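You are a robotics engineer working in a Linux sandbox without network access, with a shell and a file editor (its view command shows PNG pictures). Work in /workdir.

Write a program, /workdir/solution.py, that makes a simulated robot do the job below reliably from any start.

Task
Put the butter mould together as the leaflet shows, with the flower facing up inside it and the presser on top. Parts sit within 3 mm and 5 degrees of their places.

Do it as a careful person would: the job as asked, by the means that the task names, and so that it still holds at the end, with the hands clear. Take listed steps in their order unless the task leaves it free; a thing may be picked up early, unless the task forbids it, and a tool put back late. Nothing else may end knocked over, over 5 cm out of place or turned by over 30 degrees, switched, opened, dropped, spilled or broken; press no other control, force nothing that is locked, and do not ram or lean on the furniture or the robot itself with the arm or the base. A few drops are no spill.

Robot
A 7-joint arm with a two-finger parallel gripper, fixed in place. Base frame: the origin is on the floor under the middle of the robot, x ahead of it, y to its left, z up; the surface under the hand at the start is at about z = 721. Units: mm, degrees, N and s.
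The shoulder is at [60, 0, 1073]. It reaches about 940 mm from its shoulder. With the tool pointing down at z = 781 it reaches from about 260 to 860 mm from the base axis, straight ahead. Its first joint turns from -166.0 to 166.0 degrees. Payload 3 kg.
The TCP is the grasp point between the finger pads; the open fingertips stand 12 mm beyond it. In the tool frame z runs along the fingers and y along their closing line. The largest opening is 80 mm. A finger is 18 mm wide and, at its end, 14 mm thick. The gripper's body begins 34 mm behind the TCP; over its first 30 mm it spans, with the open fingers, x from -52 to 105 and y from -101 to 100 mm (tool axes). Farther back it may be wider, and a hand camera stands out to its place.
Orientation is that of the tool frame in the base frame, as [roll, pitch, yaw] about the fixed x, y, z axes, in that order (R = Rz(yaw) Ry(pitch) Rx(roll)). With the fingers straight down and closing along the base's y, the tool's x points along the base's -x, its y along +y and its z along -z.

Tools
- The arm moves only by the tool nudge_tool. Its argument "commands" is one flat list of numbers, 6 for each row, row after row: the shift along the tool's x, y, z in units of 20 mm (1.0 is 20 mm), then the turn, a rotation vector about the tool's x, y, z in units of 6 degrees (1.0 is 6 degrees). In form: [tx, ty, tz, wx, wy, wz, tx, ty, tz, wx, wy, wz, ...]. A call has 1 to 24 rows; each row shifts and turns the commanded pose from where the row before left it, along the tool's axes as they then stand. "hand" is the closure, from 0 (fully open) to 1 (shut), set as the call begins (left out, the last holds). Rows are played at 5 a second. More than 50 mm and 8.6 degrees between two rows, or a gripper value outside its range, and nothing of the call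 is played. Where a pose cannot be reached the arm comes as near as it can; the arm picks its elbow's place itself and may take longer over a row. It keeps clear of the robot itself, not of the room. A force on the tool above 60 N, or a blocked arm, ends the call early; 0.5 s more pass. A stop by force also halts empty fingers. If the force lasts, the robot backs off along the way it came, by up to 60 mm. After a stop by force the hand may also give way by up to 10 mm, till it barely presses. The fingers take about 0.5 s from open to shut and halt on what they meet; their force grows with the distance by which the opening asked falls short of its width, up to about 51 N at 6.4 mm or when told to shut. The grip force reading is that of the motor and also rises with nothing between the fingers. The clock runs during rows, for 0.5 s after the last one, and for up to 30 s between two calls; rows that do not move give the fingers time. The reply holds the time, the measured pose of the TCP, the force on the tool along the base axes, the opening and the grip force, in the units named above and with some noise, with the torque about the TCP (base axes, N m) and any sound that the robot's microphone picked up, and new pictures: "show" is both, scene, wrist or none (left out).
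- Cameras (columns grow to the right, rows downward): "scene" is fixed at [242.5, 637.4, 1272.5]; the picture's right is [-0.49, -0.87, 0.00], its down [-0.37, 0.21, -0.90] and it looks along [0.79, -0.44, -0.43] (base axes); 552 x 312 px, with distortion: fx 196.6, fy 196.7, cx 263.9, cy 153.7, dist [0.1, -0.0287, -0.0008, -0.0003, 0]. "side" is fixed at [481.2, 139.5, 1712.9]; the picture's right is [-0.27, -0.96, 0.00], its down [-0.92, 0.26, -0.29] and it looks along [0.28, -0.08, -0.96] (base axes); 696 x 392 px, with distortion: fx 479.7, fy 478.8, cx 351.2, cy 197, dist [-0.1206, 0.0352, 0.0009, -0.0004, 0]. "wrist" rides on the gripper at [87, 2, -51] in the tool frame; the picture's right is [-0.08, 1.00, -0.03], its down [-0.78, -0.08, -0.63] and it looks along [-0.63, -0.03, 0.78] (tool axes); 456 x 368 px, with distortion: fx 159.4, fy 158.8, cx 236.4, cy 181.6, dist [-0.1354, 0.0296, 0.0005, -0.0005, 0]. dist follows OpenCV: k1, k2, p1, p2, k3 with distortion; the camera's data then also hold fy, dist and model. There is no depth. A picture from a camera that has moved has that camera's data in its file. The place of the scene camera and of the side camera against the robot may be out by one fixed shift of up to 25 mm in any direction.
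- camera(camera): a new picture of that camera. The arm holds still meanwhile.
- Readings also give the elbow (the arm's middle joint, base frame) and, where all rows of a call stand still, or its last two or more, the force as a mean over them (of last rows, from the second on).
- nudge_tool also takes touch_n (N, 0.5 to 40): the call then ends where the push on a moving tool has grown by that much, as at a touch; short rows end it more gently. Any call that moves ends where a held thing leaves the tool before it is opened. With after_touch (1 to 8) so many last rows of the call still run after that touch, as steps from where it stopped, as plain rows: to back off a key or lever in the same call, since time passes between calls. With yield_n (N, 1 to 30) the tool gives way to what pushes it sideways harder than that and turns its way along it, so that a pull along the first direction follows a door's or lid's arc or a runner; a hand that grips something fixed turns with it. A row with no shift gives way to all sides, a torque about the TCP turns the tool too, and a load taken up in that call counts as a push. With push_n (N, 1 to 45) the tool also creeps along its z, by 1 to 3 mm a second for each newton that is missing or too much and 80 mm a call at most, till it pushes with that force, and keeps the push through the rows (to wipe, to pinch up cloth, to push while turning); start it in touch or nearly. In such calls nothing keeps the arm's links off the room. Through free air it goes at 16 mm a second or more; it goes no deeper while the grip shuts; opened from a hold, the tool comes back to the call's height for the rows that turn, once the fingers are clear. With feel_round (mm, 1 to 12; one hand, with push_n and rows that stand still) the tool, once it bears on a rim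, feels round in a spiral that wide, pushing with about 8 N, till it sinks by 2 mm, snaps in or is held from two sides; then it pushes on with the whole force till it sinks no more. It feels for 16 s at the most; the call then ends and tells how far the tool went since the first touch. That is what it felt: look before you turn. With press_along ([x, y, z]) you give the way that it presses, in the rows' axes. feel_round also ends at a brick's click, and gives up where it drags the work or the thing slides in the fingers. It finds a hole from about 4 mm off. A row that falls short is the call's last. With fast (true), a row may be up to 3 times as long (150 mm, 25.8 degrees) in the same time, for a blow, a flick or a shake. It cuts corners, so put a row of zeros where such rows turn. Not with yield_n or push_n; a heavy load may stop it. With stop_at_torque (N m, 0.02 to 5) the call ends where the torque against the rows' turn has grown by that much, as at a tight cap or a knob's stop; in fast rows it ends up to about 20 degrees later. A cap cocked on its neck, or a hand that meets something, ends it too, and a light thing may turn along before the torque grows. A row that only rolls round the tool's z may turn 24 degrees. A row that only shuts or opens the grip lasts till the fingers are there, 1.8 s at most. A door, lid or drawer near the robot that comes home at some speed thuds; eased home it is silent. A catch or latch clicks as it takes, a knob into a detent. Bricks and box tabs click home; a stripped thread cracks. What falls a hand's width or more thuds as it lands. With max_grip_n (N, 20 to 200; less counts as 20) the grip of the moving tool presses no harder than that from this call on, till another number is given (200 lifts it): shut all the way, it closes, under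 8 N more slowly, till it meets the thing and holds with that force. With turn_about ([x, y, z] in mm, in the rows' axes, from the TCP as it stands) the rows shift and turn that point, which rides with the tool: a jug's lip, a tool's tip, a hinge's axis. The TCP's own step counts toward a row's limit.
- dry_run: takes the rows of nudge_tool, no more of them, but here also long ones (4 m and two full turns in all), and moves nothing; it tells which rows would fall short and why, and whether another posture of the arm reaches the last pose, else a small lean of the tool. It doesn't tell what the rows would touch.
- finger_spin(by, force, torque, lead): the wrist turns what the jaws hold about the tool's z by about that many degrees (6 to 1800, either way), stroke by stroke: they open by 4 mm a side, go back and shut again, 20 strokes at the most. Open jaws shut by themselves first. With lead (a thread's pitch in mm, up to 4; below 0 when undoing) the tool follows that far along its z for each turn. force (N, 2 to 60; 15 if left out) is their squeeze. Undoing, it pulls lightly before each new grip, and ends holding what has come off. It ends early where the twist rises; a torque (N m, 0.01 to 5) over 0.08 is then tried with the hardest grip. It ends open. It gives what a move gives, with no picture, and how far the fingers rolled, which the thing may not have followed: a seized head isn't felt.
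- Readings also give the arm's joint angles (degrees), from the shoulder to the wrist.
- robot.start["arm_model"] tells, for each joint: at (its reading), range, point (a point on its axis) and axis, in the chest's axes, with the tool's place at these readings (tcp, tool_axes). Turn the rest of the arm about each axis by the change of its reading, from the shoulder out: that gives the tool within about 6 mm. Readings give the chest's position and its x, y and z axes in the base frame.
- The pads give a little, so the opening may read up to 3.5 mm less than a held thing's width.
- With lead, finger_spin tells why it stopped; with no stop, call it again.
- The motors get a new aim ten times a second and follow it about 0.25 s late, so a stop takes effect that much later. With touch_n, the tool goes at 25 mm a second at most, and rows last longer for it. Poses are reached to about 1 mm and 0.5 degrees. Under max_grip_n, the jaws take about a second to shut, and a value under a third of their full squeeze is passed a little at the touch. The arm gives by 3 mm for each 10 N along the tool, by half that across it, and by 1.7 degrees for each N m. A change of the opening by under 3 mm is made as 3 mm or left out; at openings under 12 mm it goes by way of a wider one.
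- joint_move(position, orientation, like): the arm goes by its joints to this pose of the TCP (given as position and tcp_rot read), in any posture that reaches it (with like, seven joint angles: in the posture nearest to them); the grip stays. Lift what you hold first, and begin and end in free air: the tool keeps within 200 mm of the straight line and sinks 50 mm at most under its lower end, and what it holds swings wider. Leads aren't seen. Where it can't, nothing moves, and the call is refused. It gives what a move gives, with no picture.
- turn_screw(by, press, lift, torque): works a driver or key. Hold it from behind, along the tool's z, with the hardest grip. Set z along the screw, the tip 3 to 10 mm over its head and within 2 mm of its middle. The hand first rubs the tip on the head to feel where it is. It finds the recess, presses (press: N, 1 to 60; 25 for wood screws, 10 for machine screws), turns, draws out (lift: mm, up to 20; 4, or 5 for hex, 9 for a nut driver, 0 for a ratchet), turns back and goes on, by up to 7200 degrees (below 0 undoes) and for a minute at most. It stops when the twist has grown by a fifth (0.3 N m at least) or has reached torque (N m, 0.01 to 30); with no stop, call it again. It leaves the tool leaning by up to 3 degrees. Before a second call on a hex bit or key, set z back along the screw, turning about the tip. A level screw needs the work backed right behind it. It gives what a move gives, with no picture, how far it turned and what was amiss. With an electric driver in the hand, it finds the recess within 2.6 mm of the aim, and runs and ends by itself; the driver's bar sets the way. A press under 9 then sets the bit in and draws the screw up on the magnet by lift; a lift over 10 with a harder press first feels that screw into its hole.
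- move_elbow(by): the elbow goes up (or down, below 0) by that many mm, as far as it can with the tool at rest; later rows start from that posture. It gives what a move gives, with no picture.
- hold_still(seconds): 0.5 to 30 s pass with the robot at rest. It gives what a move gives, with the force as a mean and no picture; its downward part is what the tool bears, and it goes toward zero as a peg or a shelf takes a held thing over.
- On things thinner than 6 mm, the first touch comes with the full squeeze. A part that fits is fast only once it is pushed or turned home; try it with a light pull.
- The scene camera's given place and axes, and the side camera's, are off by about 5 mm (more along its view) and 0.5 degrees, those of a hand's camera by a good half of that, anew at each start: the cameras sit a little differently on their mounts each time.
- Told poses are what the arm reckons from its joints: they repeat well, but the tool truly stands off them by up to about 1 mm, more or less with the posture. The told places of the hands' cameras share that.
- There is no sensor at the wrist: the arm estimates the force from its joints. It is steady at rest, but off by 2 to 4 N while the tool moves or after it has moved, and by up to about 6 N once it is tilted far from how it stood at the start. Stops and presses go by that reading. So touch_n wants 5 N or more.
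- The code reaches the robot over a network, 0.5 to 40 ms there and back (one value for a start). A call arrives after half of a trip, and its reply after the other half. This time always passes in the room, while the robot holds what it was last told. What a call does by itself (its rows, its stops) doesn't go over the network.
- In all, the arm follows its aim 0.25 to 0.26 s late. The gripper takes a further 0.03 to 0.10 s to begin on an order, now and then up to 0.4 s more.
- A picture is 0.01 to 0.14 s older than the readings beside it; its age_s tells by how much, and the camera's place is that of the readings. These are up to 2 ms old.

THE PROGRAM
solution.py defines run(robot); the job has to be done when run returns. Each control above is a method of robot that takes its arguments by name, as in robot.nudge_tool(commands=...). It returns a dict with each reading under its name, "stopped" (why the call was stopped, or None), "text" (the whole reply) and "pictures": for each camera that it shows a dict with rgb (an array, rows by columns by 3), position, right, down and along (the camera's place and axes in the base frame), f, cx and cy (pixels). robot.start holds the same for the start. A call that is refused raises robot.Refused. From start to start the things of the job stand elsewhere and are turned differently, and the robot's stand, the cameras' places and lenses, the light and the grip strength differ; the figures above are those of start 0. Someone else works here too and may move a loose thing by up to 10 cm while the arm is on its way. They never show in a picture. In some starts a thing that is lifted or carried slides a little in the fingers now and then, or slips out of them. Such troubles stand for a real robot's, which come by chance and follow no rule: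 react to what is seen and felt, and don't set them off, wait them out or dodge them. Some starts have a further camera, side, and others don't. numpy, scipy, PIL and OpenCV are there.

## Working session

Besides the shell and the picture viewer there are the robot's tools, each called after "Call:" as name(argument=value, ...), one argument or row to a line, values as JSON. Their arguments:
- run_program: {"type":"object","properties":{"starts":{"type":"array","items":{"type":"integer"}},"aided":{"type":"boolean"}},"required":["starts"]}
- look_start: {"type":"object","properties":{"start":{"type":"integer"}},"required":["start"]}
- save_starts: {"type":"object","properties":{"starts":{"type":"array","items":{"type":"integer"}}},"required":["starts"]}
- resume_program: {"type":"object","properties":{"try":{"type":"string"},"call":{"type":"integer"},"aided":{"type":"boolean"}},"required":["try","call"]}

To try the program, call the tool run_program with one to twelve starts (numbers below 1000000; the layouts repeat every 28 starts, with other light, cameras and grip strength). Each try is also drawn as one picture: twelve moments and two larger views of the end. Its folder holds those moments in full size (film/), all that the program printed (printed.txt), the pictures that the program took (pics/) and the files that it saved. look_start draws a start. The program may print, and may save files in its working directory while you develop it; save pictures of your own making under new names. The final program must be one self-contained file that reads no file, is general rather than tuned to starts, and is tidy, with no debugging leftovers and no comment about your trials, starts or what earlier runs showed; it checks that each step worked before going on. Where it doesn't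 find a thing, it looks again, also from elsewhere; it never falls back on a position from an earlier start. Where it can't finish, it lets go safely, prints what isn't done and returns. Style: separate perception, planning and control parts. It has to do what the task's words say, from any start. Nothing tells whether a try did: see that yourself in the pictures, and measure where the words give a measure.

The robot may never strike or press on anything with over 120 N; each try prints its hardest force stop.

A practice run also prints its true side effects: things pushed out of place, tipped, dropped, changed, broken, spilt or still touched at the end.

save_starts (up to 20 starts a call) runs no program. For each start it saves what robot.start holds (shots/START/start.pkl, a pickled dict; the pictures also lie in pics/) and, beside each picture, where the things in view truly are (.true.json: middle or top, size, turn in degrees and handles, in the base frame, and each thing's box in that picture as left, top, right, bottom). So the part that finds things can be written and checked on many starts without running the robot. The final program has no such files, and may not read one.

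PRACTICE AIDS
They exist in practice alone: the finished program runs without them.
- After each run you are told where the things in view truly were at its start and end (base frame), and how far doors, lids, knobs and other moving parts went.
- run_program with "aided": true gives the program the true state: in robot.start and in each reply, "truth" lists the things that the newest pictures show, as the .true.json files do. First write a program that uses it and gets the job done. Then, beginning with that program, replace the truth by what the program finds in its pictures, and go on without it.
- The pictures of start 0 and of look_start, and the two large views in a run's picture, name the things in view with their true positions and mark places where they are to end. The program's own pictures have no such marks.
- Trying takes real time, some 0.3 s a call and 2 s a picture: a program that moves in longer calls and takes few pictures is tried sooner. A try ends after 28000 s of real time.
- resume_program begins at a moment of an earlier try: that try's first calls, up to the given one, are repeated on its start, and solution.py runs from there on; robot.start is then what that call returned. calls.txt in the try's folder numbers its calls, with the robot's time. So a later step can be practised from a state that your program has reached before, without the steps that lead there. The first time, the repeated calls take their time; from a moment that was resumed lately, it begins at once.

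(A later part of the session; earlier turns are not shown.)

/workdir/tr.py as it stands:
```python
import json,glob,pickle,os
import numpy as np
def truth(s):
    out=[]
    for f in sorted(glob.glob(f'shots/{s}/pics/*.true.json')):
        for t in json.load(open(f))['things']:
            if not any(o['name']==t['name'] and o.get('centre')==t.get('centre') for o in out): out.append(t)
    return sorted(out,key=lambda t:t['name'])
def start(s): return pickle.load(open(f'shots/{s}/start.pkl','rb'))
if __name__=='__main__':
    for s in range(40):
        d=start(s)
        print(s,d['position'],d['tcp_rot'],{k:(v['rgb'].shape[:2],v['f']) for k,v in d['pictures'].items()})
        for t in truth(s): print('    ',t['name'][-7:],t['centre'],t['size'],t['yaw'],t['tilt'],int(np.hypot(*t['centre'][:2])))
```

View /workdir/v/s0.png

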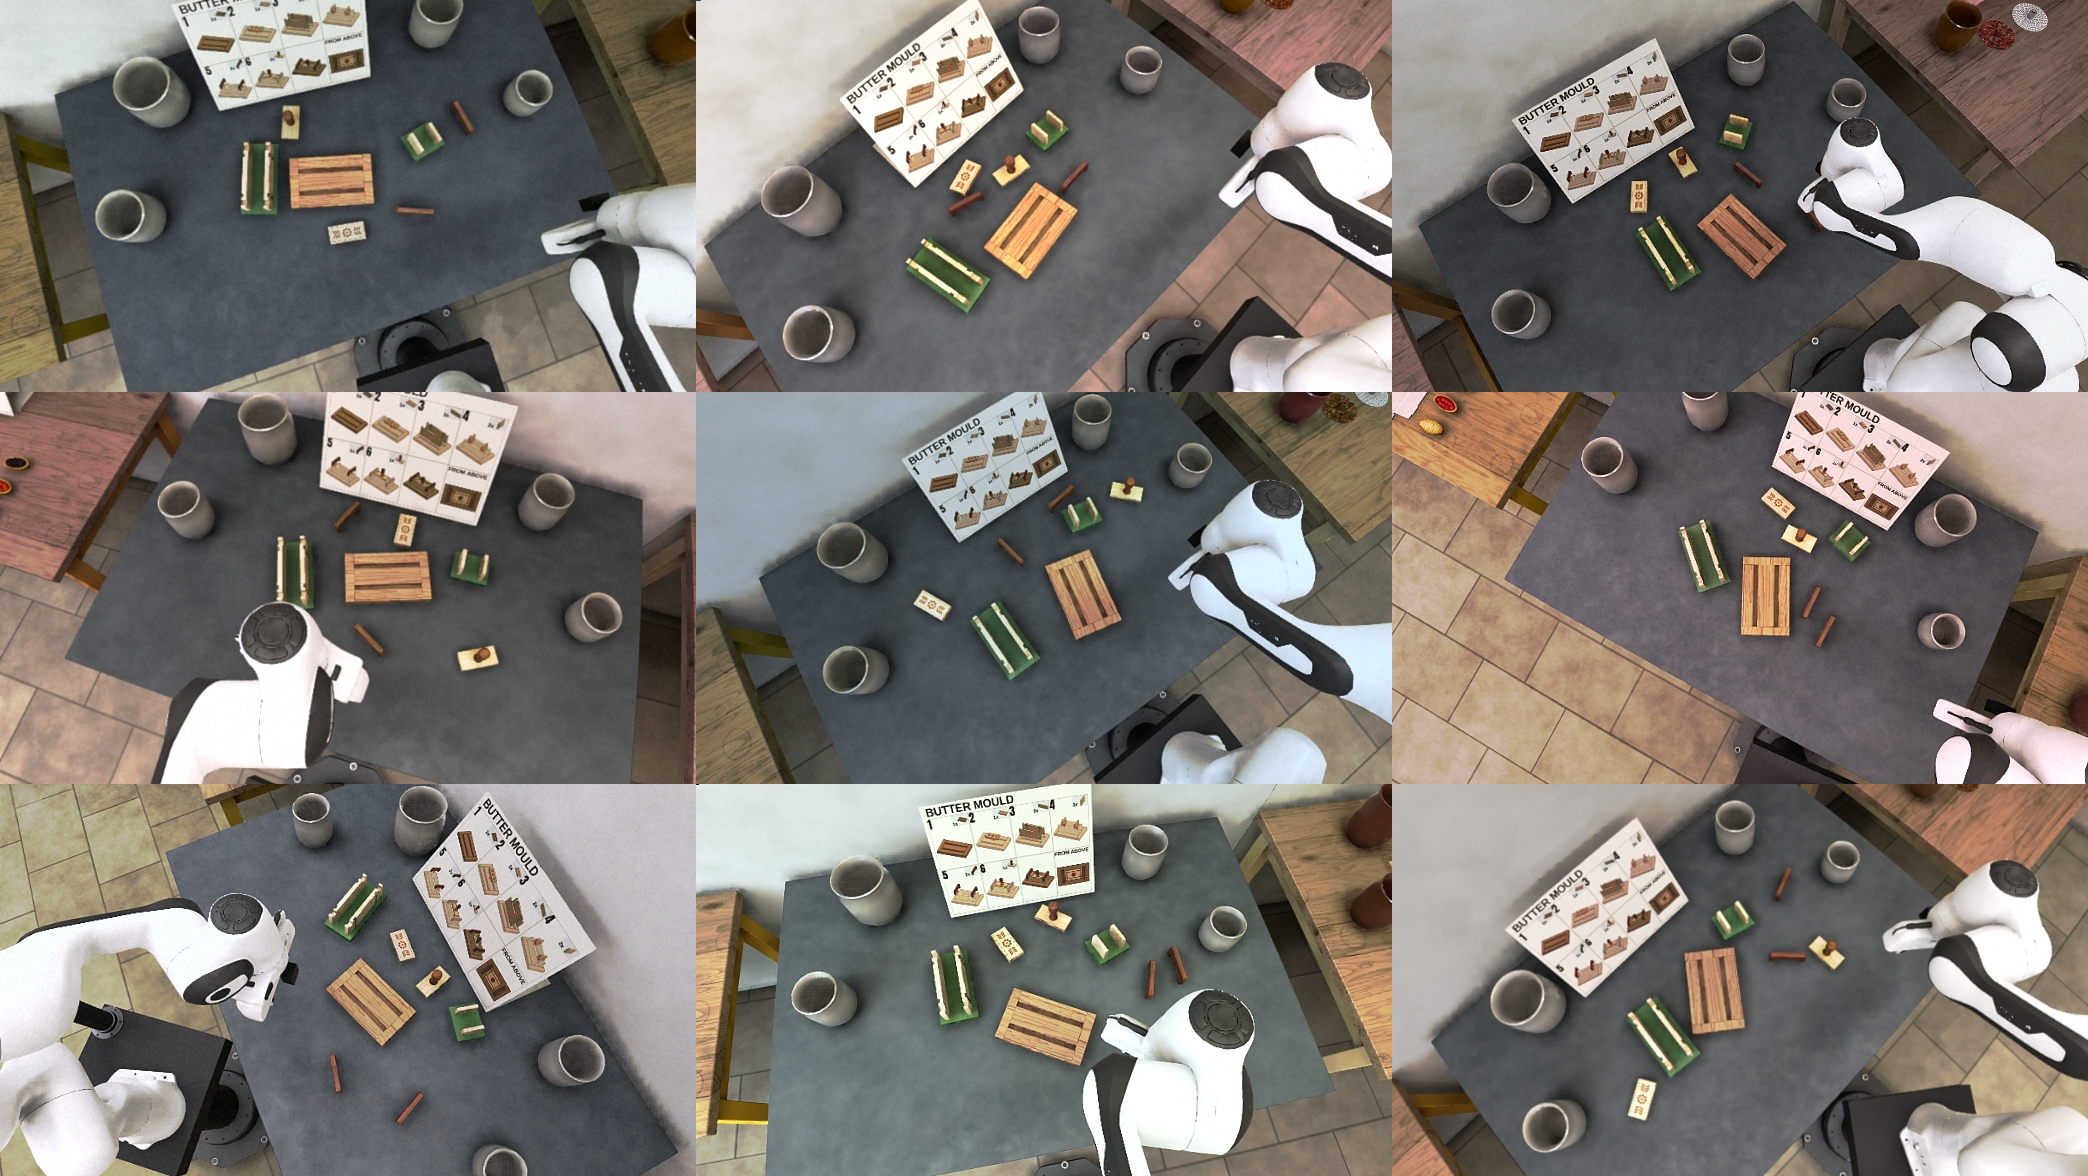

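View /workdir/v/s1.png

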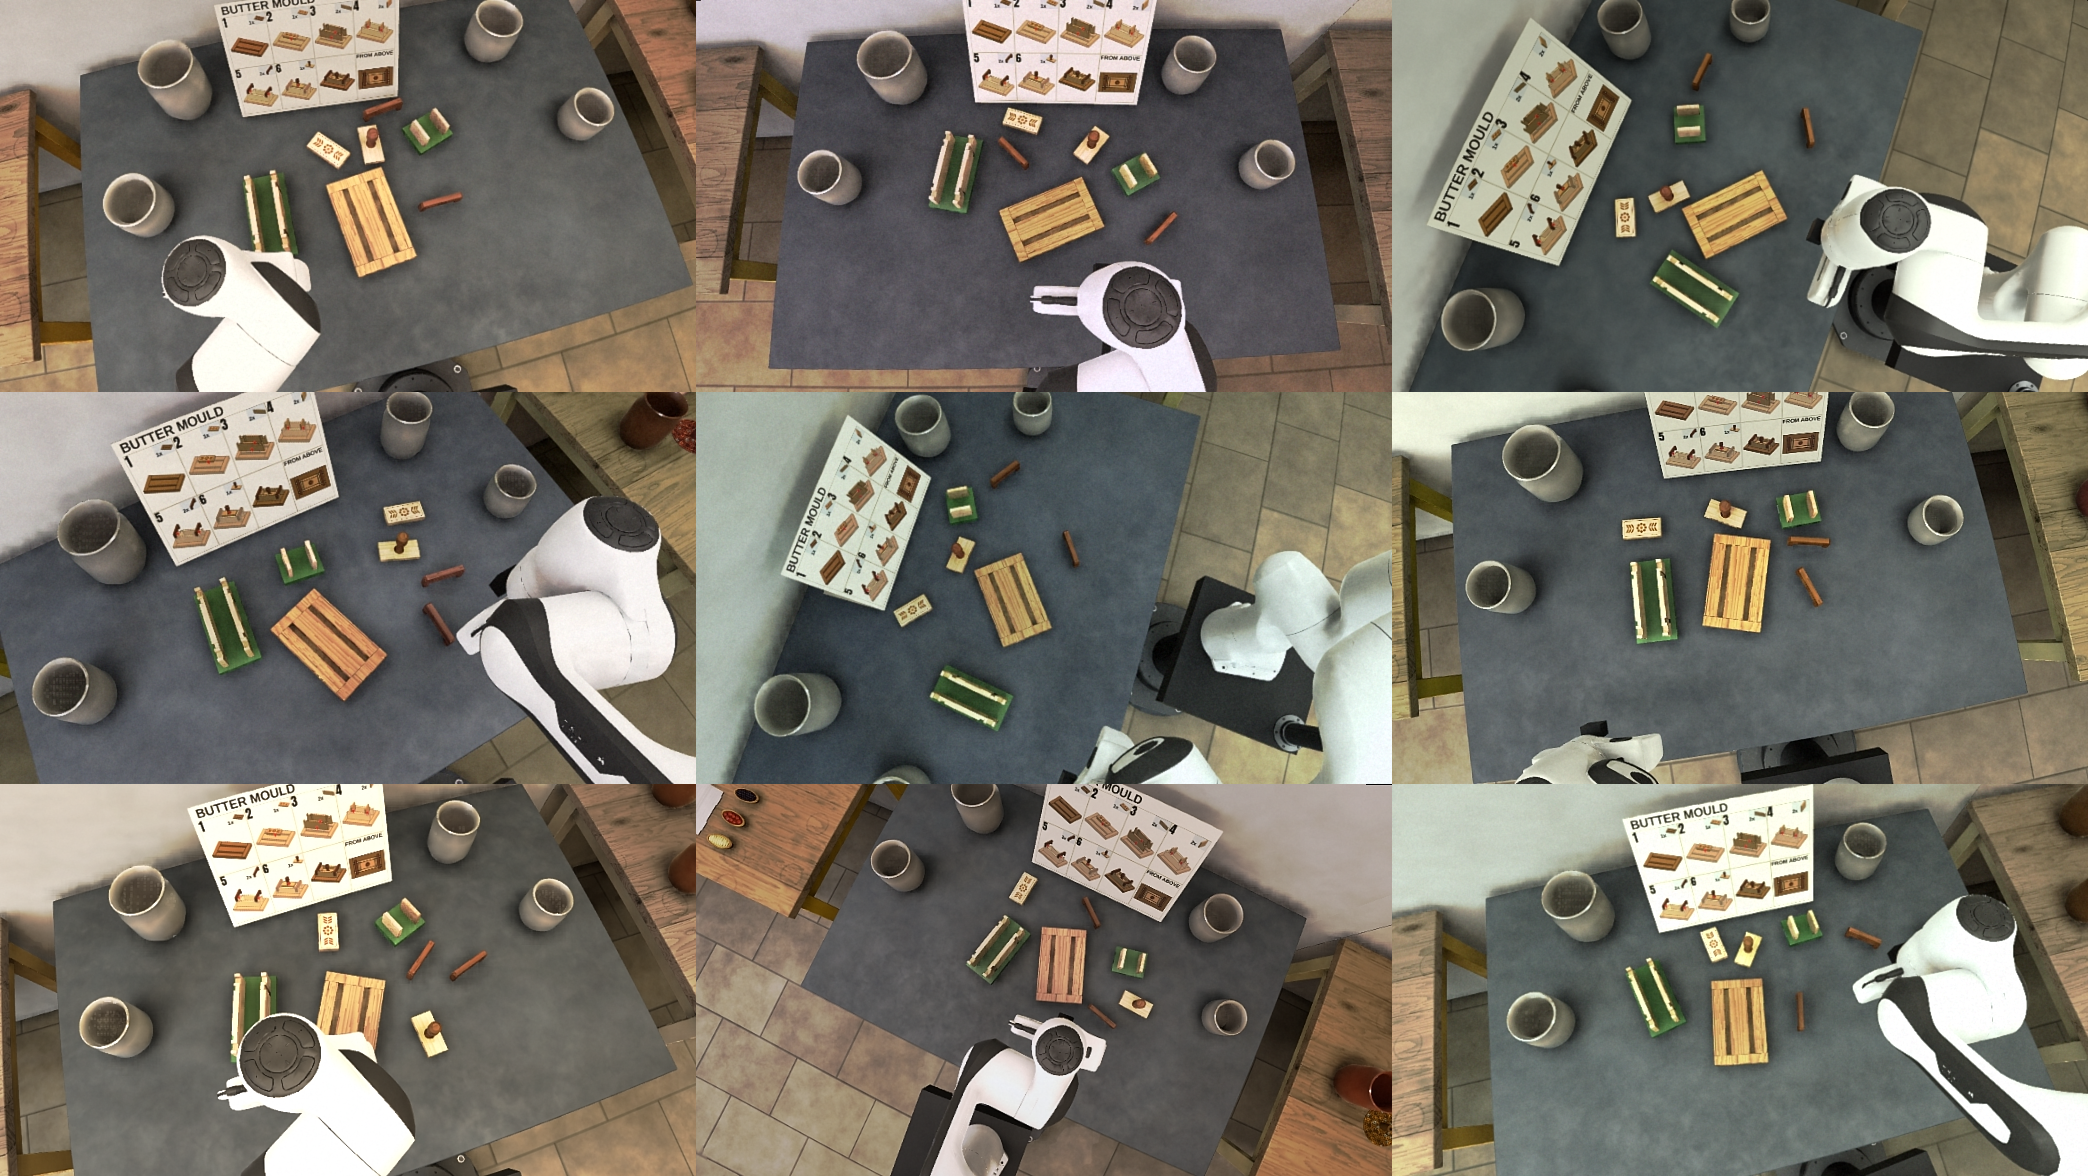

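View /workdir/v/s2.png

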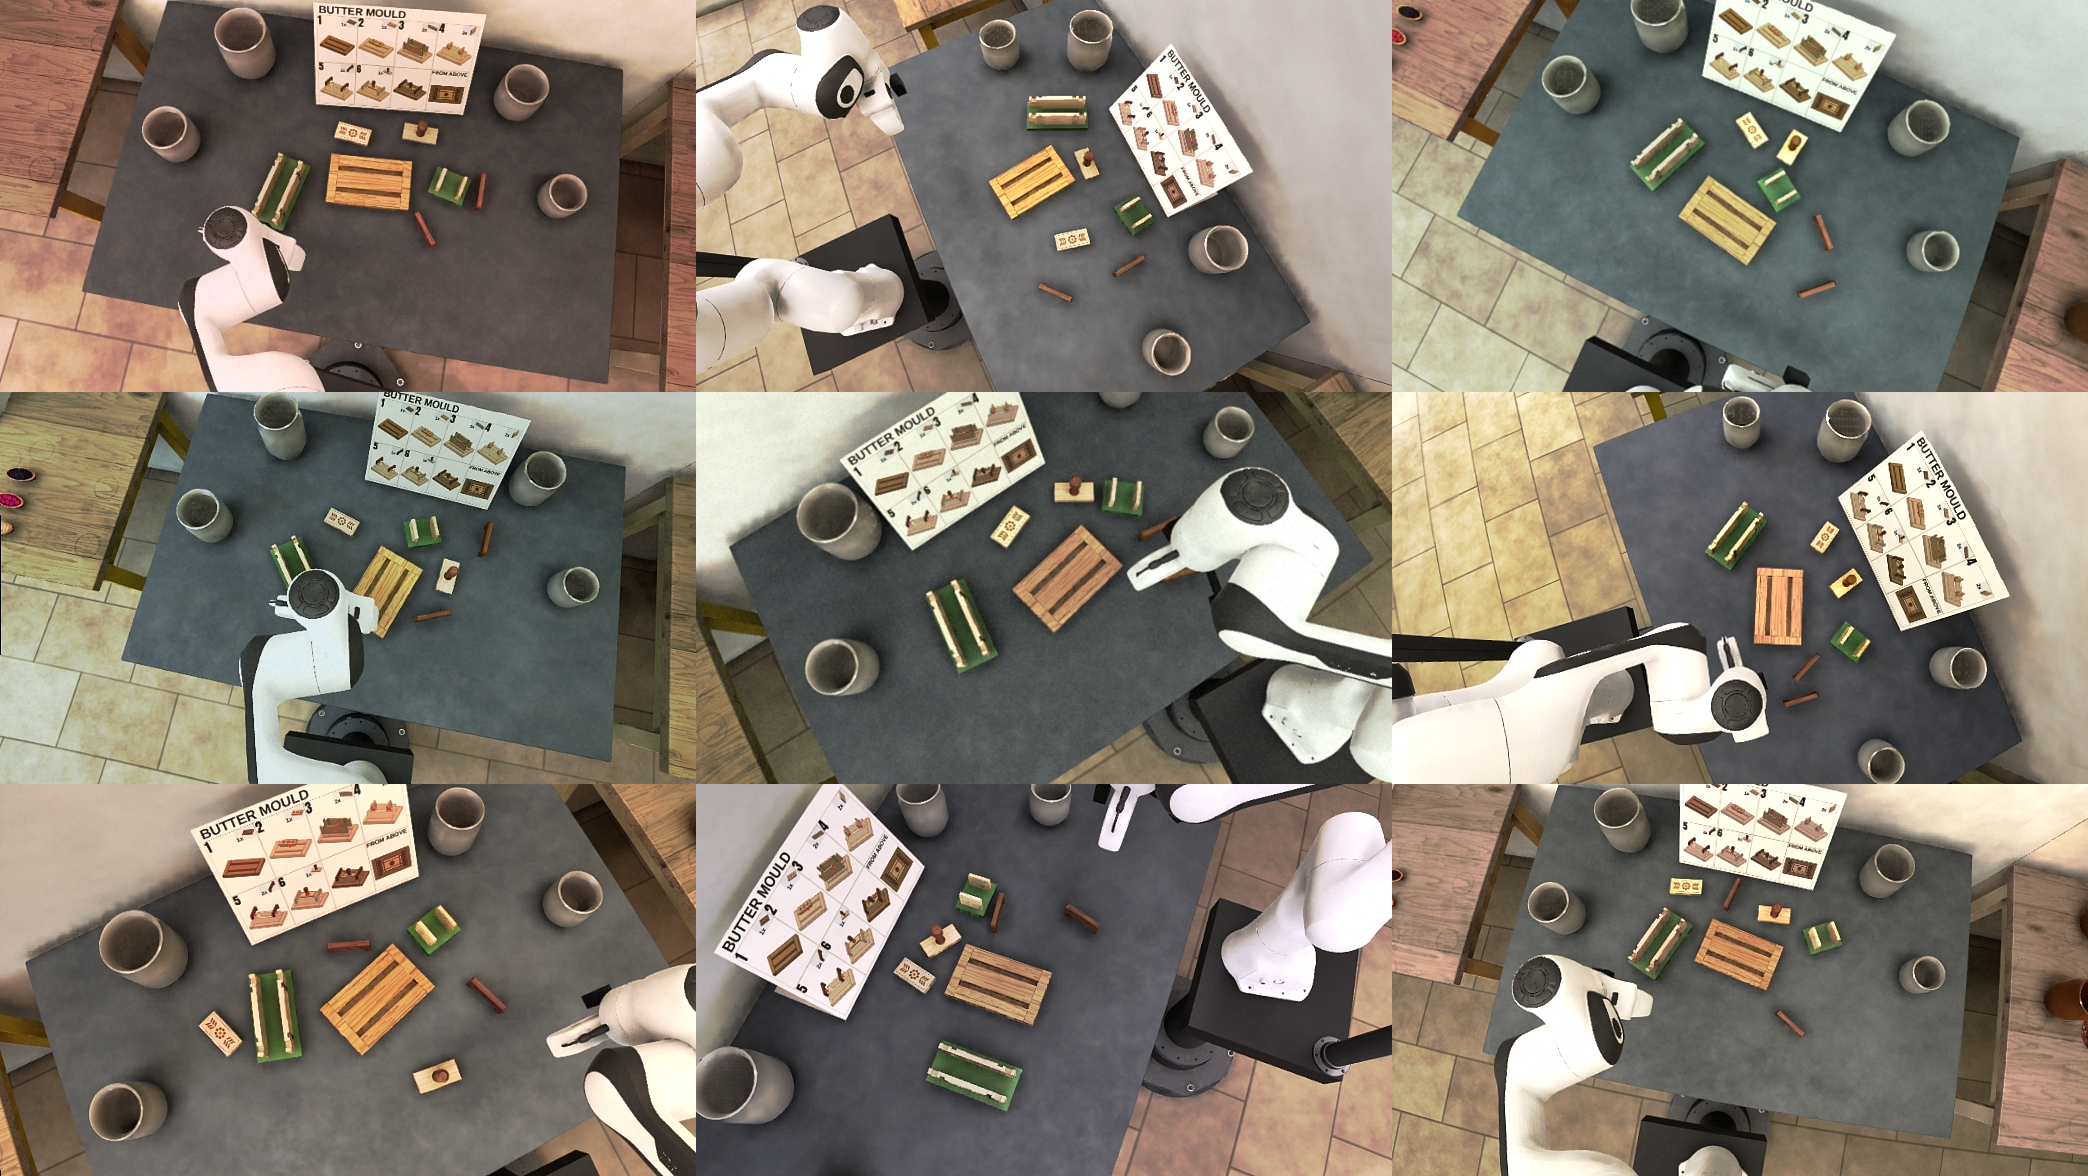

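```bash
cd /workdir; python3 -c "
import cv2,numpy as np
from tr import *
from scipy.spatial.transform import Rotation as R
np.set_printoptions(precision=2,suppress=True,linewidth=200)
for s in range(40):
    d=start(s);w=d['pictures']['wrist']
    Rm=R.from_euler('xyz',d['tcp_rot'],degrees=True).as_matrix()
    T=truth(s)
    b=[t for t in T if t['name']=='mould board'][0]
    print(s,Rm.T@(w['position']-d['position']),Rm.T@w['along'],Rm.T@w['right'],w['f'],w['dist'][:2],d['chest position'],b['foot_top_z'],b['size'],d['joint angles'])
ims=[cv2.imread(f'shots/{s}/pics/000_wrist.png') for s in [0,1,3,5,7,10,14,17,21,23,24,33]]
cv2.imwrite(f'v/a.png',np.vstack([np.hstack(ims[i*4:i*4+4]) for i in range(3)]))
"; python3 -c "
from tr import *
n=set()
for s in range(40):
    for t in truth(s): n.add(t['name'])
print(n)"
```

```text
0 [ 86.79   1.2  -51.35] [-0.63 -0.03  0.78] [-0.07  1.   -0.03] 159.4 [-0.14  0.03] [-0.0, 0.2, 1072.7] [721.0, 742.0] [216.0, 132.0, 21.0] [1.4, -23.1, -33.5, 152.3, -16.8, 48.5, -18.6]
1 [ 91.7   3.7 -51.5] [-0.6   0.03  0.8 ] [ 0.    1.   -0.03] 167.4 [-0.12  0.04] [-0.1, 0.0, 1073.0] [711.0, 732.0] [215.0, 131.0, 21.0] [9.2, -25.5, -45.3, 140.0, -20.6, 60.1, -22.6]
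2 [ 91.4   -0.56 -49.9 ] [-0.55  0.03  0.84] [0.09 1.   0.02] 157.9 [-0.08  0.03] [-0.2, -0.0, 1072.8] [725.0, 745.0] [213.0, 130.0, 20.0] [-24.3, -32.0, -1.2, 154.4, -0.8, 57.6, -24.9]
3 [ 89.59  -0.43 -49.74] [-0.59  0.04  0.8 ] [ 0.01  1.   -0.04] 185.2 [-0.12  0.03] [0.0, -0.1, 1073.0] [727.0, 748.0] [218.0, 133.0, 21.0] [7.3, -14.6, -21.2, 147.7, -7.4, 46.3, -8.3]
4 [ 84.7  -2.4 -50.9] [-0.49 -0.    0.87] [-0.08  1.   -0.04] 174.4 [-0.15  0.05] [-0.1, 0.1, 1073.1] [711.0, 732.0] [214.0, 130.0, 20.0] [20.5, -26.0, 0.8, 158.4, 0.5, 47.7, 20.9]
5 [ 82.8  -0.1 -50. ] [-0.54  0.04  0.84] [-0.04  1.   -0.08] 140.3 [-0.09  0.02] [-0.1, 0.1, 1073.0] [713.0, 734.0] [219.0, 133.0, 21.0] [13.3, -17.6, -47.3, 146.1, -17.5, 47.4, -20.5]
6 [ 87.39  -6.85 -48.6 ] [-0.52 -0.02  0.85] [0.02 1.   0.03] 171.0 [-0.14  0.03] [-0.0, -0.1, 1073.1] [729.0, 750.0] [225.0, 137.0, 22.0] [-12.5, -22.0, -4.9, 142.7, -2.1, 59.1, -15.9]
7 [ 92.5    2.91 -53.71] [-0.57 -0.03  0.82] [-0.07  1.   -0.02] 150.4 [-0.09  0.02] [0.0, -0.1, 1073.1] [723.0, 744.0] [213.0, 129.0, 20.0] [53.0, -13.9, 0.8, 148.9, 0.3, 45.0, 53.5]
8 [ 93.2   -3.09 -52.79] [-0.55  0.07  0.83] [-0.03  0.99 -0.1 ] 159.0 [-0.14  0.03] [0.0, 0.0, 1073.0] [728.0, 750.0] [225.0, 137.0, 21.0] [21.0, -19.1, 0.5, 147.0, 0.1, 52.1, 21.4]
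9 [ 92.5   -3.73 -53.13] [-0.58  0.05  0.81] [ 0.07  1.   -0.01] 156.9 [-0.09  0.03] [-0.2, -0.2, 1073.0] [727.0, 749.0] [229.0, 139.0, 22.0] [12.6, -18.7, 0.1, 143.9, 0.0, 54.9, 12.7]
10 [ 85.61   0.55 -53.55] [-0.54 -0.02  0.84] [-0.08  1.   -0.02] 156.8 [-0.12  0.03] [0.2, 0.2, 1073.2] [722.0, 743.0] [222.0, 135.0, 21.0] [42.7, 2.4, 0.1, 132.4, -0.1, 45.2, 43.0]
11 [ 84.5    1.25 -48.7 ] [-0.6  -0.01  0.8 ] [0.05 1.   0.05] 167.0 [-0.13  0.04] [-0.1, 0.0, 1073.0] [721.0, 743.0] [223.0, 136.0, 21.0] [27.5, -39.8, -11.2, 154.9, -7.8, 64.6, 22.3]
12 [ 83.7    1.25 -49.6 ] [-0.58 -0.02  0.81] [0.03 1.   0.05] 166.9 [-0.09  0.04] [-0.0, 0.1, 1073.0] [726.0, 747.0] [217.0, 132.0, 21.0] [8.0, -24.2, 0.5, 147.2, 0.3, 56.9, 8.3]
13 [ 92.9   3.1 -50.8] [-0.55 -0.04  0.84] [-0.07  1.    0.  ] 174.9 [-0.1   0.04] [-0.1, 0.1, 1073.0] [711.0, 732.0] [221.0, 134.0, 21.0] [-16.7, -27.6, -7.8, 151.1, -4.3, 56.4, -21.2]
14 [ 92.09  -2.26 -53.74] [-0.58 -0.03  0.82] [-0.02  1.    0.02] 215.3 [-0.09  0.  ] [0.2, 0.2, 1073.0] [715.0, 735.0] [213.0, 130.0, 20.0] [55.7, -10.0, 0.6, 131.9, 0.2, 58.1, 56.3]
15 [ 85.9   -1.55 -51.8 ] [-0.51  0.06  0.86] [ 0.12  0.99 -0.01] 167.8 [-0.08  0.02] [-0.2, -0.1, 1073.0] [715.0, 736.0] [224.0, 136.0, 21.0] [56.0, -0.6, 1.0, 133.4, 0.0, 47.2, 56.9]
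16 [ 90.7  -0.5 -53.8] [-0.59  0.06  0.81] [ 0.08  1.   -0.01] 180.0 [-0.16  0.05] [-0.0, 0.1, 1073.0] [714.0, 736.0] [229.0, 139.0, 22.0] [33.4, -16.5, -0.1, 143.4, 0.0, 53.0, 33.4]
17 [ 88.89   1.9  -52.44] [-0.5  -0.03  0.87] [-0.07  1.   -0.01] 170.2 [-0.08  0.01] [-0.0, -0.0, 1073.0] [712.0, 733.0] [224.0, 136.0, 21.0] [14.8, -14.4, -29.8, 151.5, -10.7, 41.6, -6.2]
18 [ 91.8   0.  -50.8] [-0.55  0.05  0.83] [-0.03  1.   -0.08] 179.4 [-0.09  0.02] [-0.0, -0.0, 1073.0] [721.0, 742.0] [216.0, 132.0, 21.0] [17.3, -10.9, -29.4, 137.7, -6.7, 52.0, -7.5]
19 [ 84.4  -4.7 -48.5] [-0.54 -0.06  0.84] [-0.11  0.99 -0.  ] 177.0 [-0.13  0.05] [0.1, 0.1, 1073.0] [727.0, 748.0] [222.0, 135.0, 21.0] [39.8, -12.9, 0.9, 145.0, 0.3, 48.0, 40.5]
20 [ 92.9  -3.4 -51.7] [-0.51  0.04  0.86] [ 0.06  1.   -0.01] 176.8 [-0.09  0.02] [-0.1, 0.0, 1072.8] [717.0, 739.0] [230.0, 140.0, 22.0] [52.4, -15.9, -3.9, 140.7, -1.3, 55.1, 49.5]
21 [ 85.91   1.1  -50.15] [-0.63  0.05  0.78] [ 0.04  1.   -0.03] 257.2 [-0.12  0.  ] [0.0, -0.1, 1073.0] [727.0, 748.0] [220.0, 134.0, 21.0] [-30.1, -37.1, -5.5, 154.3, -3.6, 62.7, -32.8]
22 [ 92.9   2.  -51.5] [-0.51  0.07  0.86] [-0.03  1.   -0.09] 160.0 [-0.1   0.03] [-0.0, -0.0, 1072.9] [719.0, 741.0] [230.0, 140.0, 22.0] [17.0, -14.0, 0.2, 147.4, 0.1, 46.6, 17.2]
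23 [ 93.   -5.7 -51.6] [-0.54  0.03  0.84] [-0.06  1.   -0.08] 281.6 [-0.13  0.  ] [0.1, 0.0, 1073.1] [719.0, 741.0] [229.0, 139.0, 22.0] [27.7, -17.3, 1.3, 143.4, 0.5, 53.9, 28.6]
24 [ 93.1  -4.2 -51.3] [-0.6   0.05  0.8 ] [-0.04  1.   -0.09] 171.1 [-0.12  0.03] [-0.0, -0.1, 1073.1] [713.0, 734.0] [218.0, 133.0, 21.0] [-4.6, -20.4, -5.9, 158.3, -3.0, 42.0, -7.9]
25 [ 89.6  -4.2 -50.8] [-0.63 -0.    0.78] [-0.06  1.   -0.04] 165.9 [-0.08  0.01] [-0.1, -0.1, 1073.0] [725.0, 747.0] [224.0, 136.0, 21.0] [-3.3, -21.3, -17.0, 153.1, -8.2, 47.6, -13.6]
26 [ 82.31   4.36 -48.2 ] [-0.54  0.04  0.84] [0.11 0.99 0.02] 172.2 [-0.08  0.02] [-0.1, -0.1, 1073.2] [715.0, 735.0] [214.0, 130.0, 21.0] [0.2, -25.3, -0.4, 149.6, -0.2, 55.7, 0.0]
27 [ 90.21  -4.2  -51.36] [-0.63  0.03  0.78] [-0.04  1.   -0.07] 168.9 [-0.09  0.02] [-0.0, 0.1, 1073.2] [711.0, 733.0] [224.0, 136.0, 21.0] [34.0, -5.2, 0.0, 134.9, 0.0, 50.3, 34.0]
28 [ 91.6   3.7 -49.7] [-0.53  0.07  0.85] [-0.04  0.99 -0.11] 188.5 [-0.15  0.03] [0.0, -0.0, 1072.9] [721.0, 742.0] [216.0, 132.0, 21.0] [14.1, -23.4, -43.7, 142.7, -19.3, 56.3, -16.2]
29 [ 89.7   0.9 -53.6] [-0.57 -0.05  0.82] [0.05 0.99 0.09] 158.1 [-0.09  0.02] [0.1, -0.1, 1073.1] [711.0, 732.0] [215.0, 131.0, 21.0] [-23.3, -32.4, -0.7, 161.2, -0.5, 51.3, -23.5]
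30 [ 89.7   -4.06 -52.56] [-0.55  0.06  0.84] [ 0.05  1.   -0.04] 176.0 [-0.09  0.02] [-0.0, 0.1, 1073.1] [725.0, 745.0] [213.0, 130.0, 20.0] [10.0, -22.4, -48.0, 135.0, -18.6, 61.6, -26.6]
31 [ 90.69   4.56 -50.5 ] [-0.57 -0.04  0.82] [-0.06  1.    0.01] 186.4 [-0.14  0.05] [0.0, 0.1, 1073.1] [727.0, 748.0] [218.0, 133.0, 21.0] [14.5, -21.6, 1.5, 152.3, 0.8, 49.3, 15.4]
32 [ 89.1    1.26 -50.4 ] [-0.6   0.03  0.8 ] [0.07 1.   0.02] 146.1 [-0.1   0.02] [0.1, 0.0, 1073.0] [711.0, 732.0] [214.0, 130.0, 20.0] [-5.6, -22.5, -12.2, 157.0, -6.6, 45.2, -12.4]
33 [ 88.5  -3.8 -49.1] [-0.52  0.07  0.85] [ 0.02  1.   -0.07] 192.7 [-0.13  0.02] [-0.0, 0.0, 1073.0] [713.0, 734.0] [219.0, 133.0, 21.0] [-56.1, -21.8, -1.1, 147.6, -0.5, 54.3, -56.8]
34 [ 87.1    1.95 -53.1 ] [-0.54  0.04  0.84] [ 0.01  1.   -0.04] 176.6 [-0.12  0.04] [0.0, 0.0, 1073.1] [729.0, 750.0] [225.0, 137.0, 22.0] [65.7, -2.7, 0.4, 133.7, 0.1, 49.0, 66.1]
35 [ 88.3   1.  -52.1] [-0.56  0.07  0.82] [ 0.09  1.   -0.02] 184.9 [-0.13  0.02] [0.1, 0.1, 1072.9] [723.0, 744.0] [213.0, 129.0, 20.0] [64.9, -21.1, 1.2, 155.0, 0.6, 46.1, 65.6]
36 [ 85.8   3.1 -51.1] [-0.51 -0.06  0.86] [-0.03  1.    0.05] 162.7 [-0.09  0.03] [-0.1, -0.0, 1073.1] [728.0, 750.0] [225.0, 137.0, 21.0] [59.6, -2.7, 0.5, 137.4, 0.0, 45.3, 60.1]
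37 [ 89.79  -6.26 -49.6 ] [-0.49  0.01  0.87] [-0.01  1.   -0.02] 180.2 [-0.13  0.04] [-0.0, 0.1, 1073.0] [727.0, 749.0] [229.0, 139.0, 22.0] [76.4, -20.8, 1.5, 142.4, 0.6, 58.4, 77.5]
38 [ 84.18  -4.4  -47.85] [-0.5   0.06  0.86] [-0.02  1.   -0.08] 158.8 [-0.09  0.03] [-0.0, 0.2, 1073.1] [722.0, 743.0] [222.0, 135.0, 21.0] [-22.0, -32.1, -17.6, 152.6, -10.9, 58.8, -31.4]
39 [ 85.71  -2.5  -51.95] [-0.57  0.05  0.82] [ 0.05  1.   -0.02] 155.3 [-0.1   0.03] [0.1, -0.2, 1073.0] [721.0, 743.0] [223.0, 136.0, 21.0] [54.7, -3.2, 0.3, 124.7, -0.1, 58.5, 55.1]
{'butter presser', 'mould yoke', 'long drying stand', 'short drying stand', 'mould end', 'stoneware butter crock', 'flower plate', 'mould board', 'mould side'}
```

View /workdir/v/a.png

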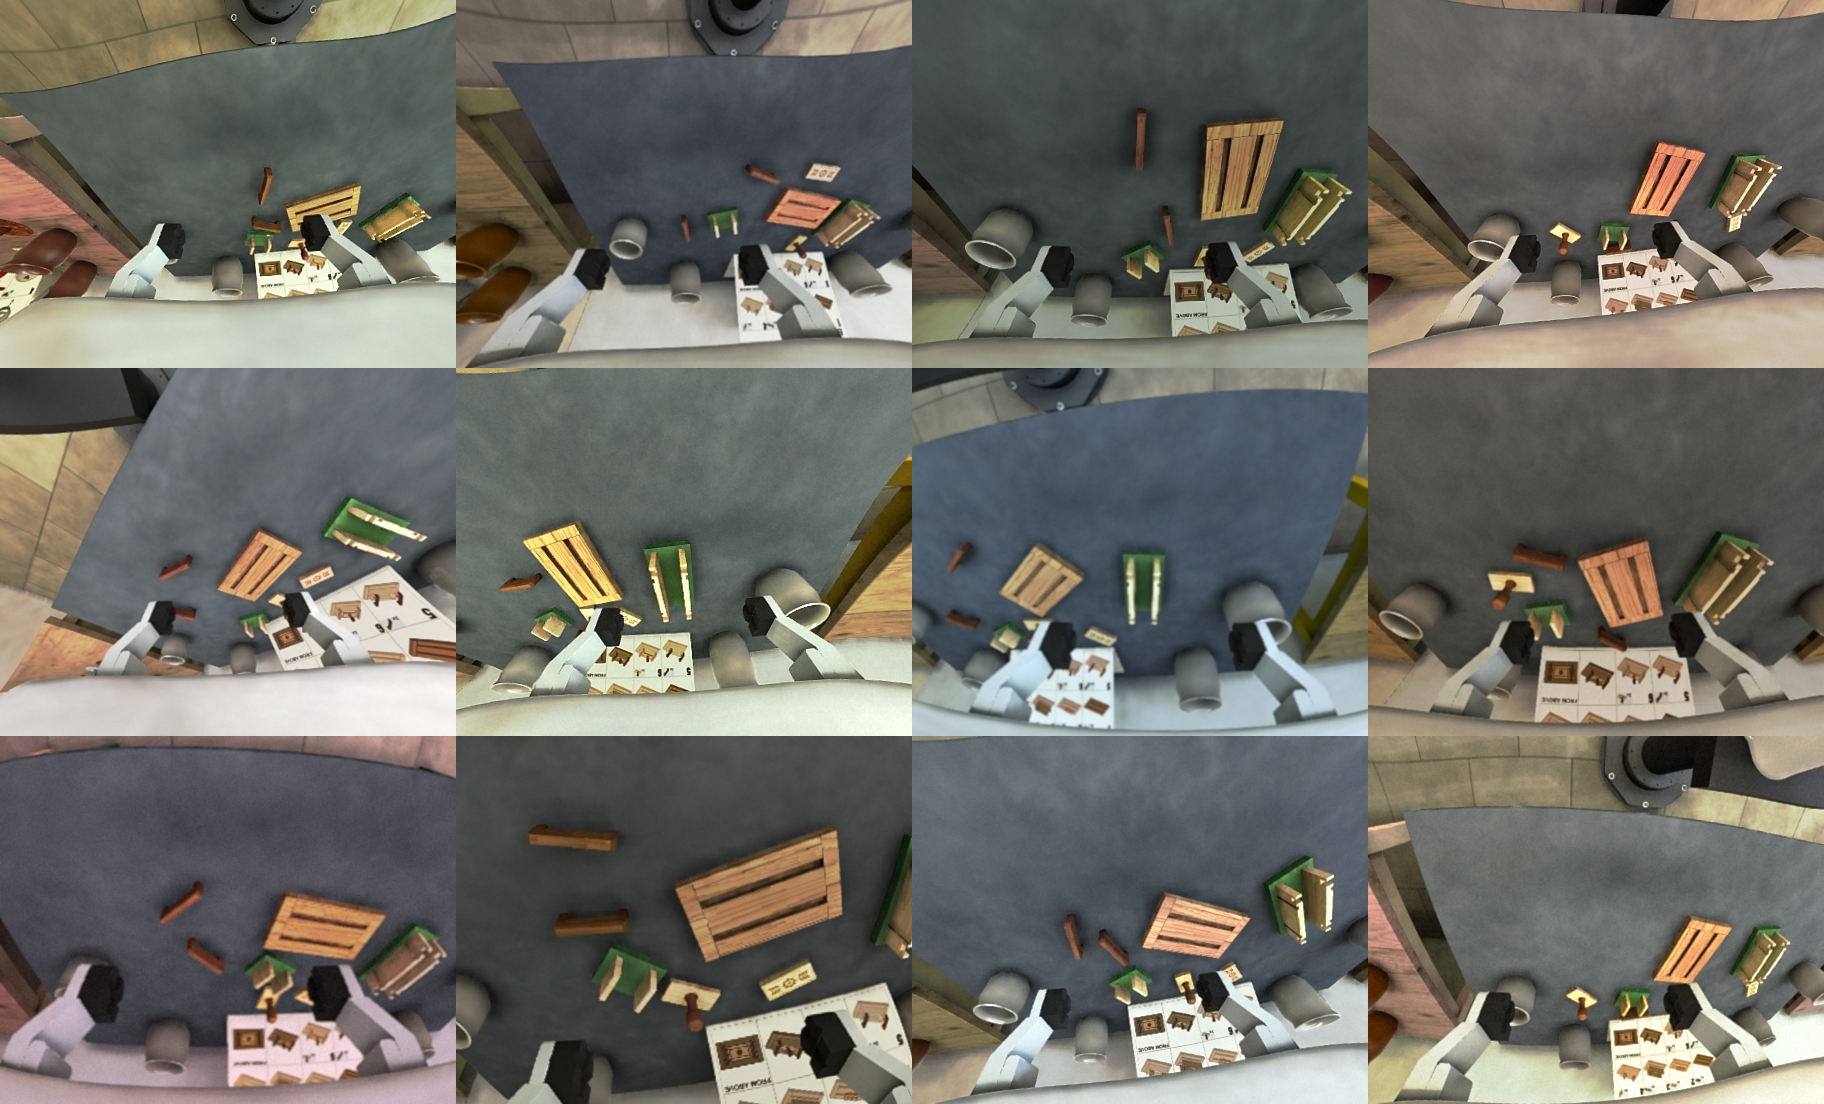

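```bash
cd /workdir; mkdir -p dev; cat > dev/lib0.py <<'E'
import numpy as np, pickle, time
from scipy.spatial.transform import Rotation as Rot
np.set_printoptions(precision=2,suppress=True,linewidth=200)
def pose_of(r):
    T=np.eye(4);T[:3,:3]=Rot.from_euler('xyz',r['tcp_rot'],degrees=True).as_matrix();T[:3,3]=r['position'];return T
def Rz(a): return Rot.from_euler('z',a,degrees=True).as_matrix()
def Ry(a): return Rot.from_euler('y',a,degrees=True).as_matrix()
def Rx(a): return Rot.from_euler('x',a,degrees=True).as_matrix()
DOWN=np.diag([-1.,1,-1])
def mk(R,p):
    T=np.eye(4);T[:3,:3]=R;T[:3,3]=p;return T
def tool(p,head,lean=0): return mk(Rz(head)@Ry(-lean)@DOWN,p)
LOG=[]
class Arm:
    def __init__(s,robot):
        s.r=robot;s.last=robot.start;s.T=pose_of(s.last)
        w=robot.start['pictures'].get('wrist') or robot.camera(camera='wrist')['pictures']['wrist']
        C=mk(np.c_[w['right'],w['down'],w['along']],w['position'])
        s.X=np.linalg.inv(s.T)@C
    def rows(s,A,B,step=45,turn=8):
        rv=Rot.from_matrix(A[:3,:3].T@B[:3,:3]).as_rotvec(degrees=True)
        d=B[:3,3]-A[:3,3]
        n=max(1,int(np.ceil(max(np.linalg.norm(d)/step,np.linalg.norm(rv)/turn))))
        out=[];R=A[:3,:3]
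        for i in range(n):
            out.append(list(R.T@d/n/20)+list(rv/n/6))
            R=R@Rot.from_rotvec(rv/n,degrees=True).as_matrix()
        return out
    def call(s,rows,tag='',**k):
        r=s.r.nudge_tool(commands=[float(x) for q in rows for x in q],**k)
        s.last=r;s.T=pose_of(r);r['tag']=tag;LOG.append(r)
        return r
    def go(s,B,step=45,turn=8,tag='',still=0,**k):
        rows=s.rows(s.T,B,step,turn)+[[0]*6]*still
        while len(rows)>24:
            s.call(rows[:24],**{a:b for a,b in k.items() if a!='show'});rows=rows[24:]
        r=s.call(rows,tag,**k)
        e=np.linalg.inv(B)@s.T
        print(tag,'t',r['time'],'err',s.T[:3,3]-B[:3,3],Rot.from_matrix(e[:3,:3]).as_rotvec(degrees=True),'F',r['ft_force'],'gap',r['finger_gap'],r['stopped'],r['joint angles'])
        return r
    def view(s,target,head,elev,dist):
        z=Rz(head)@np.array([np.cos(np.radians(elev)),0,-np.sin(np.radians(elev))])
        x=Rz(head)@np.array([0,1.,0]);y=np.cross(z,x)
        C=mk(np.c_[x,y,z]@Rx(-12),np.array(target)-dist*z)
        return C@np.linalg.inv(s.X)
def save(): pickle.dump([dict(r) for r in LOG],open('log.pkl','wb'))
E
cat dev/lib0.py > solution.py; cat >> solution.py <<'E'
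def run(robot):
    a=Arm(robot);LOG.append(robot.start)
    tr=robot.start['truth']
    print(tr)
    def g(n,i=0): return [t for t in tr if t['name']==n][i]
    try:
        def look(tag,target,head,elev,dist):
            B=a.view(target,head,elev,dist)
            print(tag,B[:3,3])
            r=a.go(B,tag=tag,show='wrist',still=2)
            return r
        r=look('ov',[720,40,721],0,70,380);print(r['text'])
        look('ov',[720,40,721],0,60,330)
        look('leaf',[1000,60,830],-8,30,260)
        look('leaf',[1000,160,850],-8,30,190)
        look('leaf',[980,-20,850],-8,30,190)
        look('ov',[720,40,721],0,60,330)
        b=g('mould board')
        for h,e,d in [(18,80,210),(18,50,230),(-30,60,210),(-72,60,200),(-72,85,200)]: look('board',b['centre'],h,e,d)
        look('ov',[720,40,721],0,80,330)
        c=[761,315,765]
        for h,e,d in [(-35,80,170),(-35,55,190),(10,50,190),(55,45,190),(55,60,170),(55,88,160)]: look('side',c,h,e,d)
        look('ov',[720,40,721],0,80,330)
        c=g('mould yoke')['centre']
        for h,e,d in [(-10,80,140),(-10,45,150),(35,45,140),(80,35,140),(80,55,130),(80,88,130)]: look('yoke',c,h,e,d)
        look('ov',[720,40,721],0,80,330)
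        c=[829,-155,755]
        for h,e,d in [(-8,75,160),(-8,50,170),(-50,50,170),(-98,55,170)]: look('end',c,h,e,d)
        look('ov',[720,40,721],0,80,330)
        c=g('butter presser')['centre']
        for h,e,d in [(-8,60,180),(-8,40,210),(30,50,190)]: look('presser',c,h,e,d)
        c=g('flower plate')['centre']
        for h,e,d in [(-8,70,190),(-8,50,190)]: look('plate',c,h,e,d)
        r=robot.dry_run(commands=[-10,0,0,0,0,0]);print(r)
    finally:
        save()
E
```

```text
(no output)
```

Call:
run_program(
  starts=[0],
  aided=true,
)

```text
start 0: the program ran to its end; ended at 75 s after 37 calls; force stops 0; side effects: none; picture: runs/003_start0/film.png
truly, at the start (base frame, mm): mould board middle [689.0, 40.0, 731.0], turned -72.0 degrees; mould side middle [745.0, 292.0, 758.0], turned 145.0 degrees; mould end middle [833.0, -127.0, 753.0], turned 82.0 degrees; mould yoke middle [574.0, -147.0, 741.0], turned -100.0 degrees; mould side middle [777.0, 339.0, 758.0], turned -35.0 degrees; mould end middle [825.0, -183.0, 753.0], turned 82.0 degrees; mould yoke middle [731.0, -135.0, 741.0], turned 157.0 degrees; flower plate middle [813.0, 147.0, 728.0], turned 172.0 degrees; butter presser middle [888.0, 10.0, 759.0], turned 82.0 degrees
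truly, at the end (base frame, mm): mould board middle [689.0, 40.0, 731.0], turned -72.0 degrees; mould side middle [745.0, 292.0, 758.0], turned 145.0 degrees; mould end middle [833.0, -127.0, 753.0], turned 82.0 degrees; mould yoke middle [574.0, -147.0, 741.0], turned -100.0 degrees; mould side middle [777.0, 339.0, 758.0], turned -35.0 degrees; mould end middle [825.0, -183.0, 753.0], turned 82.0 degrees; mould yoke middle [731.0, -135.0, 741.0], turned 157.0 degrees; flower plate middle [813.0, 147.0, 728.0], turned 172.0 degrees; butter presser middle [888.0, 10.0, 759.0], turned 82.0 degrees; long drying stand middle [761.0, 315.0, 729.0], turned -35.0 degrees; butter mould leaflet middle [1042.0, 40.0, 850.0], turned -87.0 degrees; short drying stand middle [829.0, -155.0, 729.0], turned -98.0 degrees; stoneware butter crock middle [1012.0, 473.0, 802.0], turned -134.0 degrees
 t 72.7 err [-1.22  0.13 -0.16] [ 0.13 -0.01 -0.18] F [-0.6, -0.7, 1.2] gap 80.0 None [10.6, 77.2, 1.0, 25.1, -0.2, 84.6, 14.4]
plate [787.75 154.38 843.2 ]
plate t 74.5 err [-0.35 -0.08  0.3 ] [ 0.03  0.24 -0.02] F [0.6, 0.6, 0.8] gap 80.0 None [14.7, 45.5, -2.4, 88.6, -7.6, 34.7, 23.0]
{'stopped': None, 'text': 'would fall short: row 1 (row 1: the arm is stretched; short by 90.0 mm and 0.0 degrees; no clear posture reaches the last pose from here)', 'would fall short': 'row 1 (row 1: the arm is stretched; short by 90.0 mm and 0.0 degrees; no clear posture reaches the last pose from here)', 'truth': [{'name': 'mould board', 'centre': [689.0, 40.0, 731.0], 'size': [216.0, 132.0, 21.0], 'yaw': -72.0, 'tilt': 0, 'foot_top_z': [721.0, 742.0]}, {'name': 'mould side', 'centre': [745.0, 292.0, 758.0], 'size': [169.0, 11.0, 62.0], 'yaw': 145.0, 'tilt': 0, 'foot_top_z': [727.0, 789.0]}, {'name': 'mould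 end', 'centre': [833.0, -127.0, 753.0], 'size': [9.0, 54.0, 53.0], 'yaw': 82.0, 'tilt': 0, 'foot_top_z': [727.0, 779.0]}, {'name': 'mould yoke', 'centre': [574.0, -147.0, 741.0], 'size': [13.0, 96.0, 39.0], 'yaw': -100.0, 'tilt': 0, 'foot_top_z': [721.0, 760.0]}, {'name': 'mould side', 'centre': [777.0, 339.0, 758.0], 'size': [169.0, 11.0, 62.0], 'yaw': -35.0, 'tilt': 0, 'foot_top_z': [727.0, 789.0]}, {'name': 'mould end', 'centre': [825.0, -183.0, 753.0], 'size': [9.0, 54.0, 53.0], 'yaw': 82.0, 'tilt': 0, 'foot_top_z': [727.0, 779.0]}, {'name': 'mould yoke', 'centre': [731.0, -135.0, 741.0], 'size': [13.0, 96.0, 39.0], 'yaw': 157.0, 'tilt': 0, 'foot_top_z': [721.0, 760.0]}, {'name': 'flower plate', 'centre': [813.0, 147.0, 728.0], 'size': [92.0, 45.0, 15.0], 'yaw': 172.0, 'tilt': 0, 'foot_top_z': [721.0, 736.0]}, {'name': 'butter presser', 'centre': [888.0, 10.0, 759.0], 'size': [92.0, 45.0, 77.0], 'yaw': 82.0, 'tilt': 0, 'foot_top_z': [721.0, 798.0]}, {'name': 'long drying stand', 'centre': [761.0, 315.0, 729.0], 'size': [188.0, 94.0, 17.0], 'yaw': -35.0, 'tilt': 0, 'foot_top_z': [721.0, 738.0]}, {'name': 'butter mould leaflet', 'centre': [1042.0, 40.0, 850.0], 'size': [409.0, 188.0, 258.0], 'yaw': -87.0, 'tilt': 0, 'foot_top_z': [721.0, 979.0]}, {'name': 'short drying stand', 'centre': [829.0, -155.0, 729.0], 'size': [94.0, 75.0, 17.0], 'yaw': -98.0, 'tilt': 0, 'foot_top_z': [721.0, 738.0]}, {'name': 'stoneware butter crock', 'centre': [1012.0, 473.0, 802.0], 'size': [142.0, 135.0, 162.0], 'yaw': -134.0, 'tilt': 0, 'foot_top_z': [721.0, 883.0]}], 'pictures': {}}
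```

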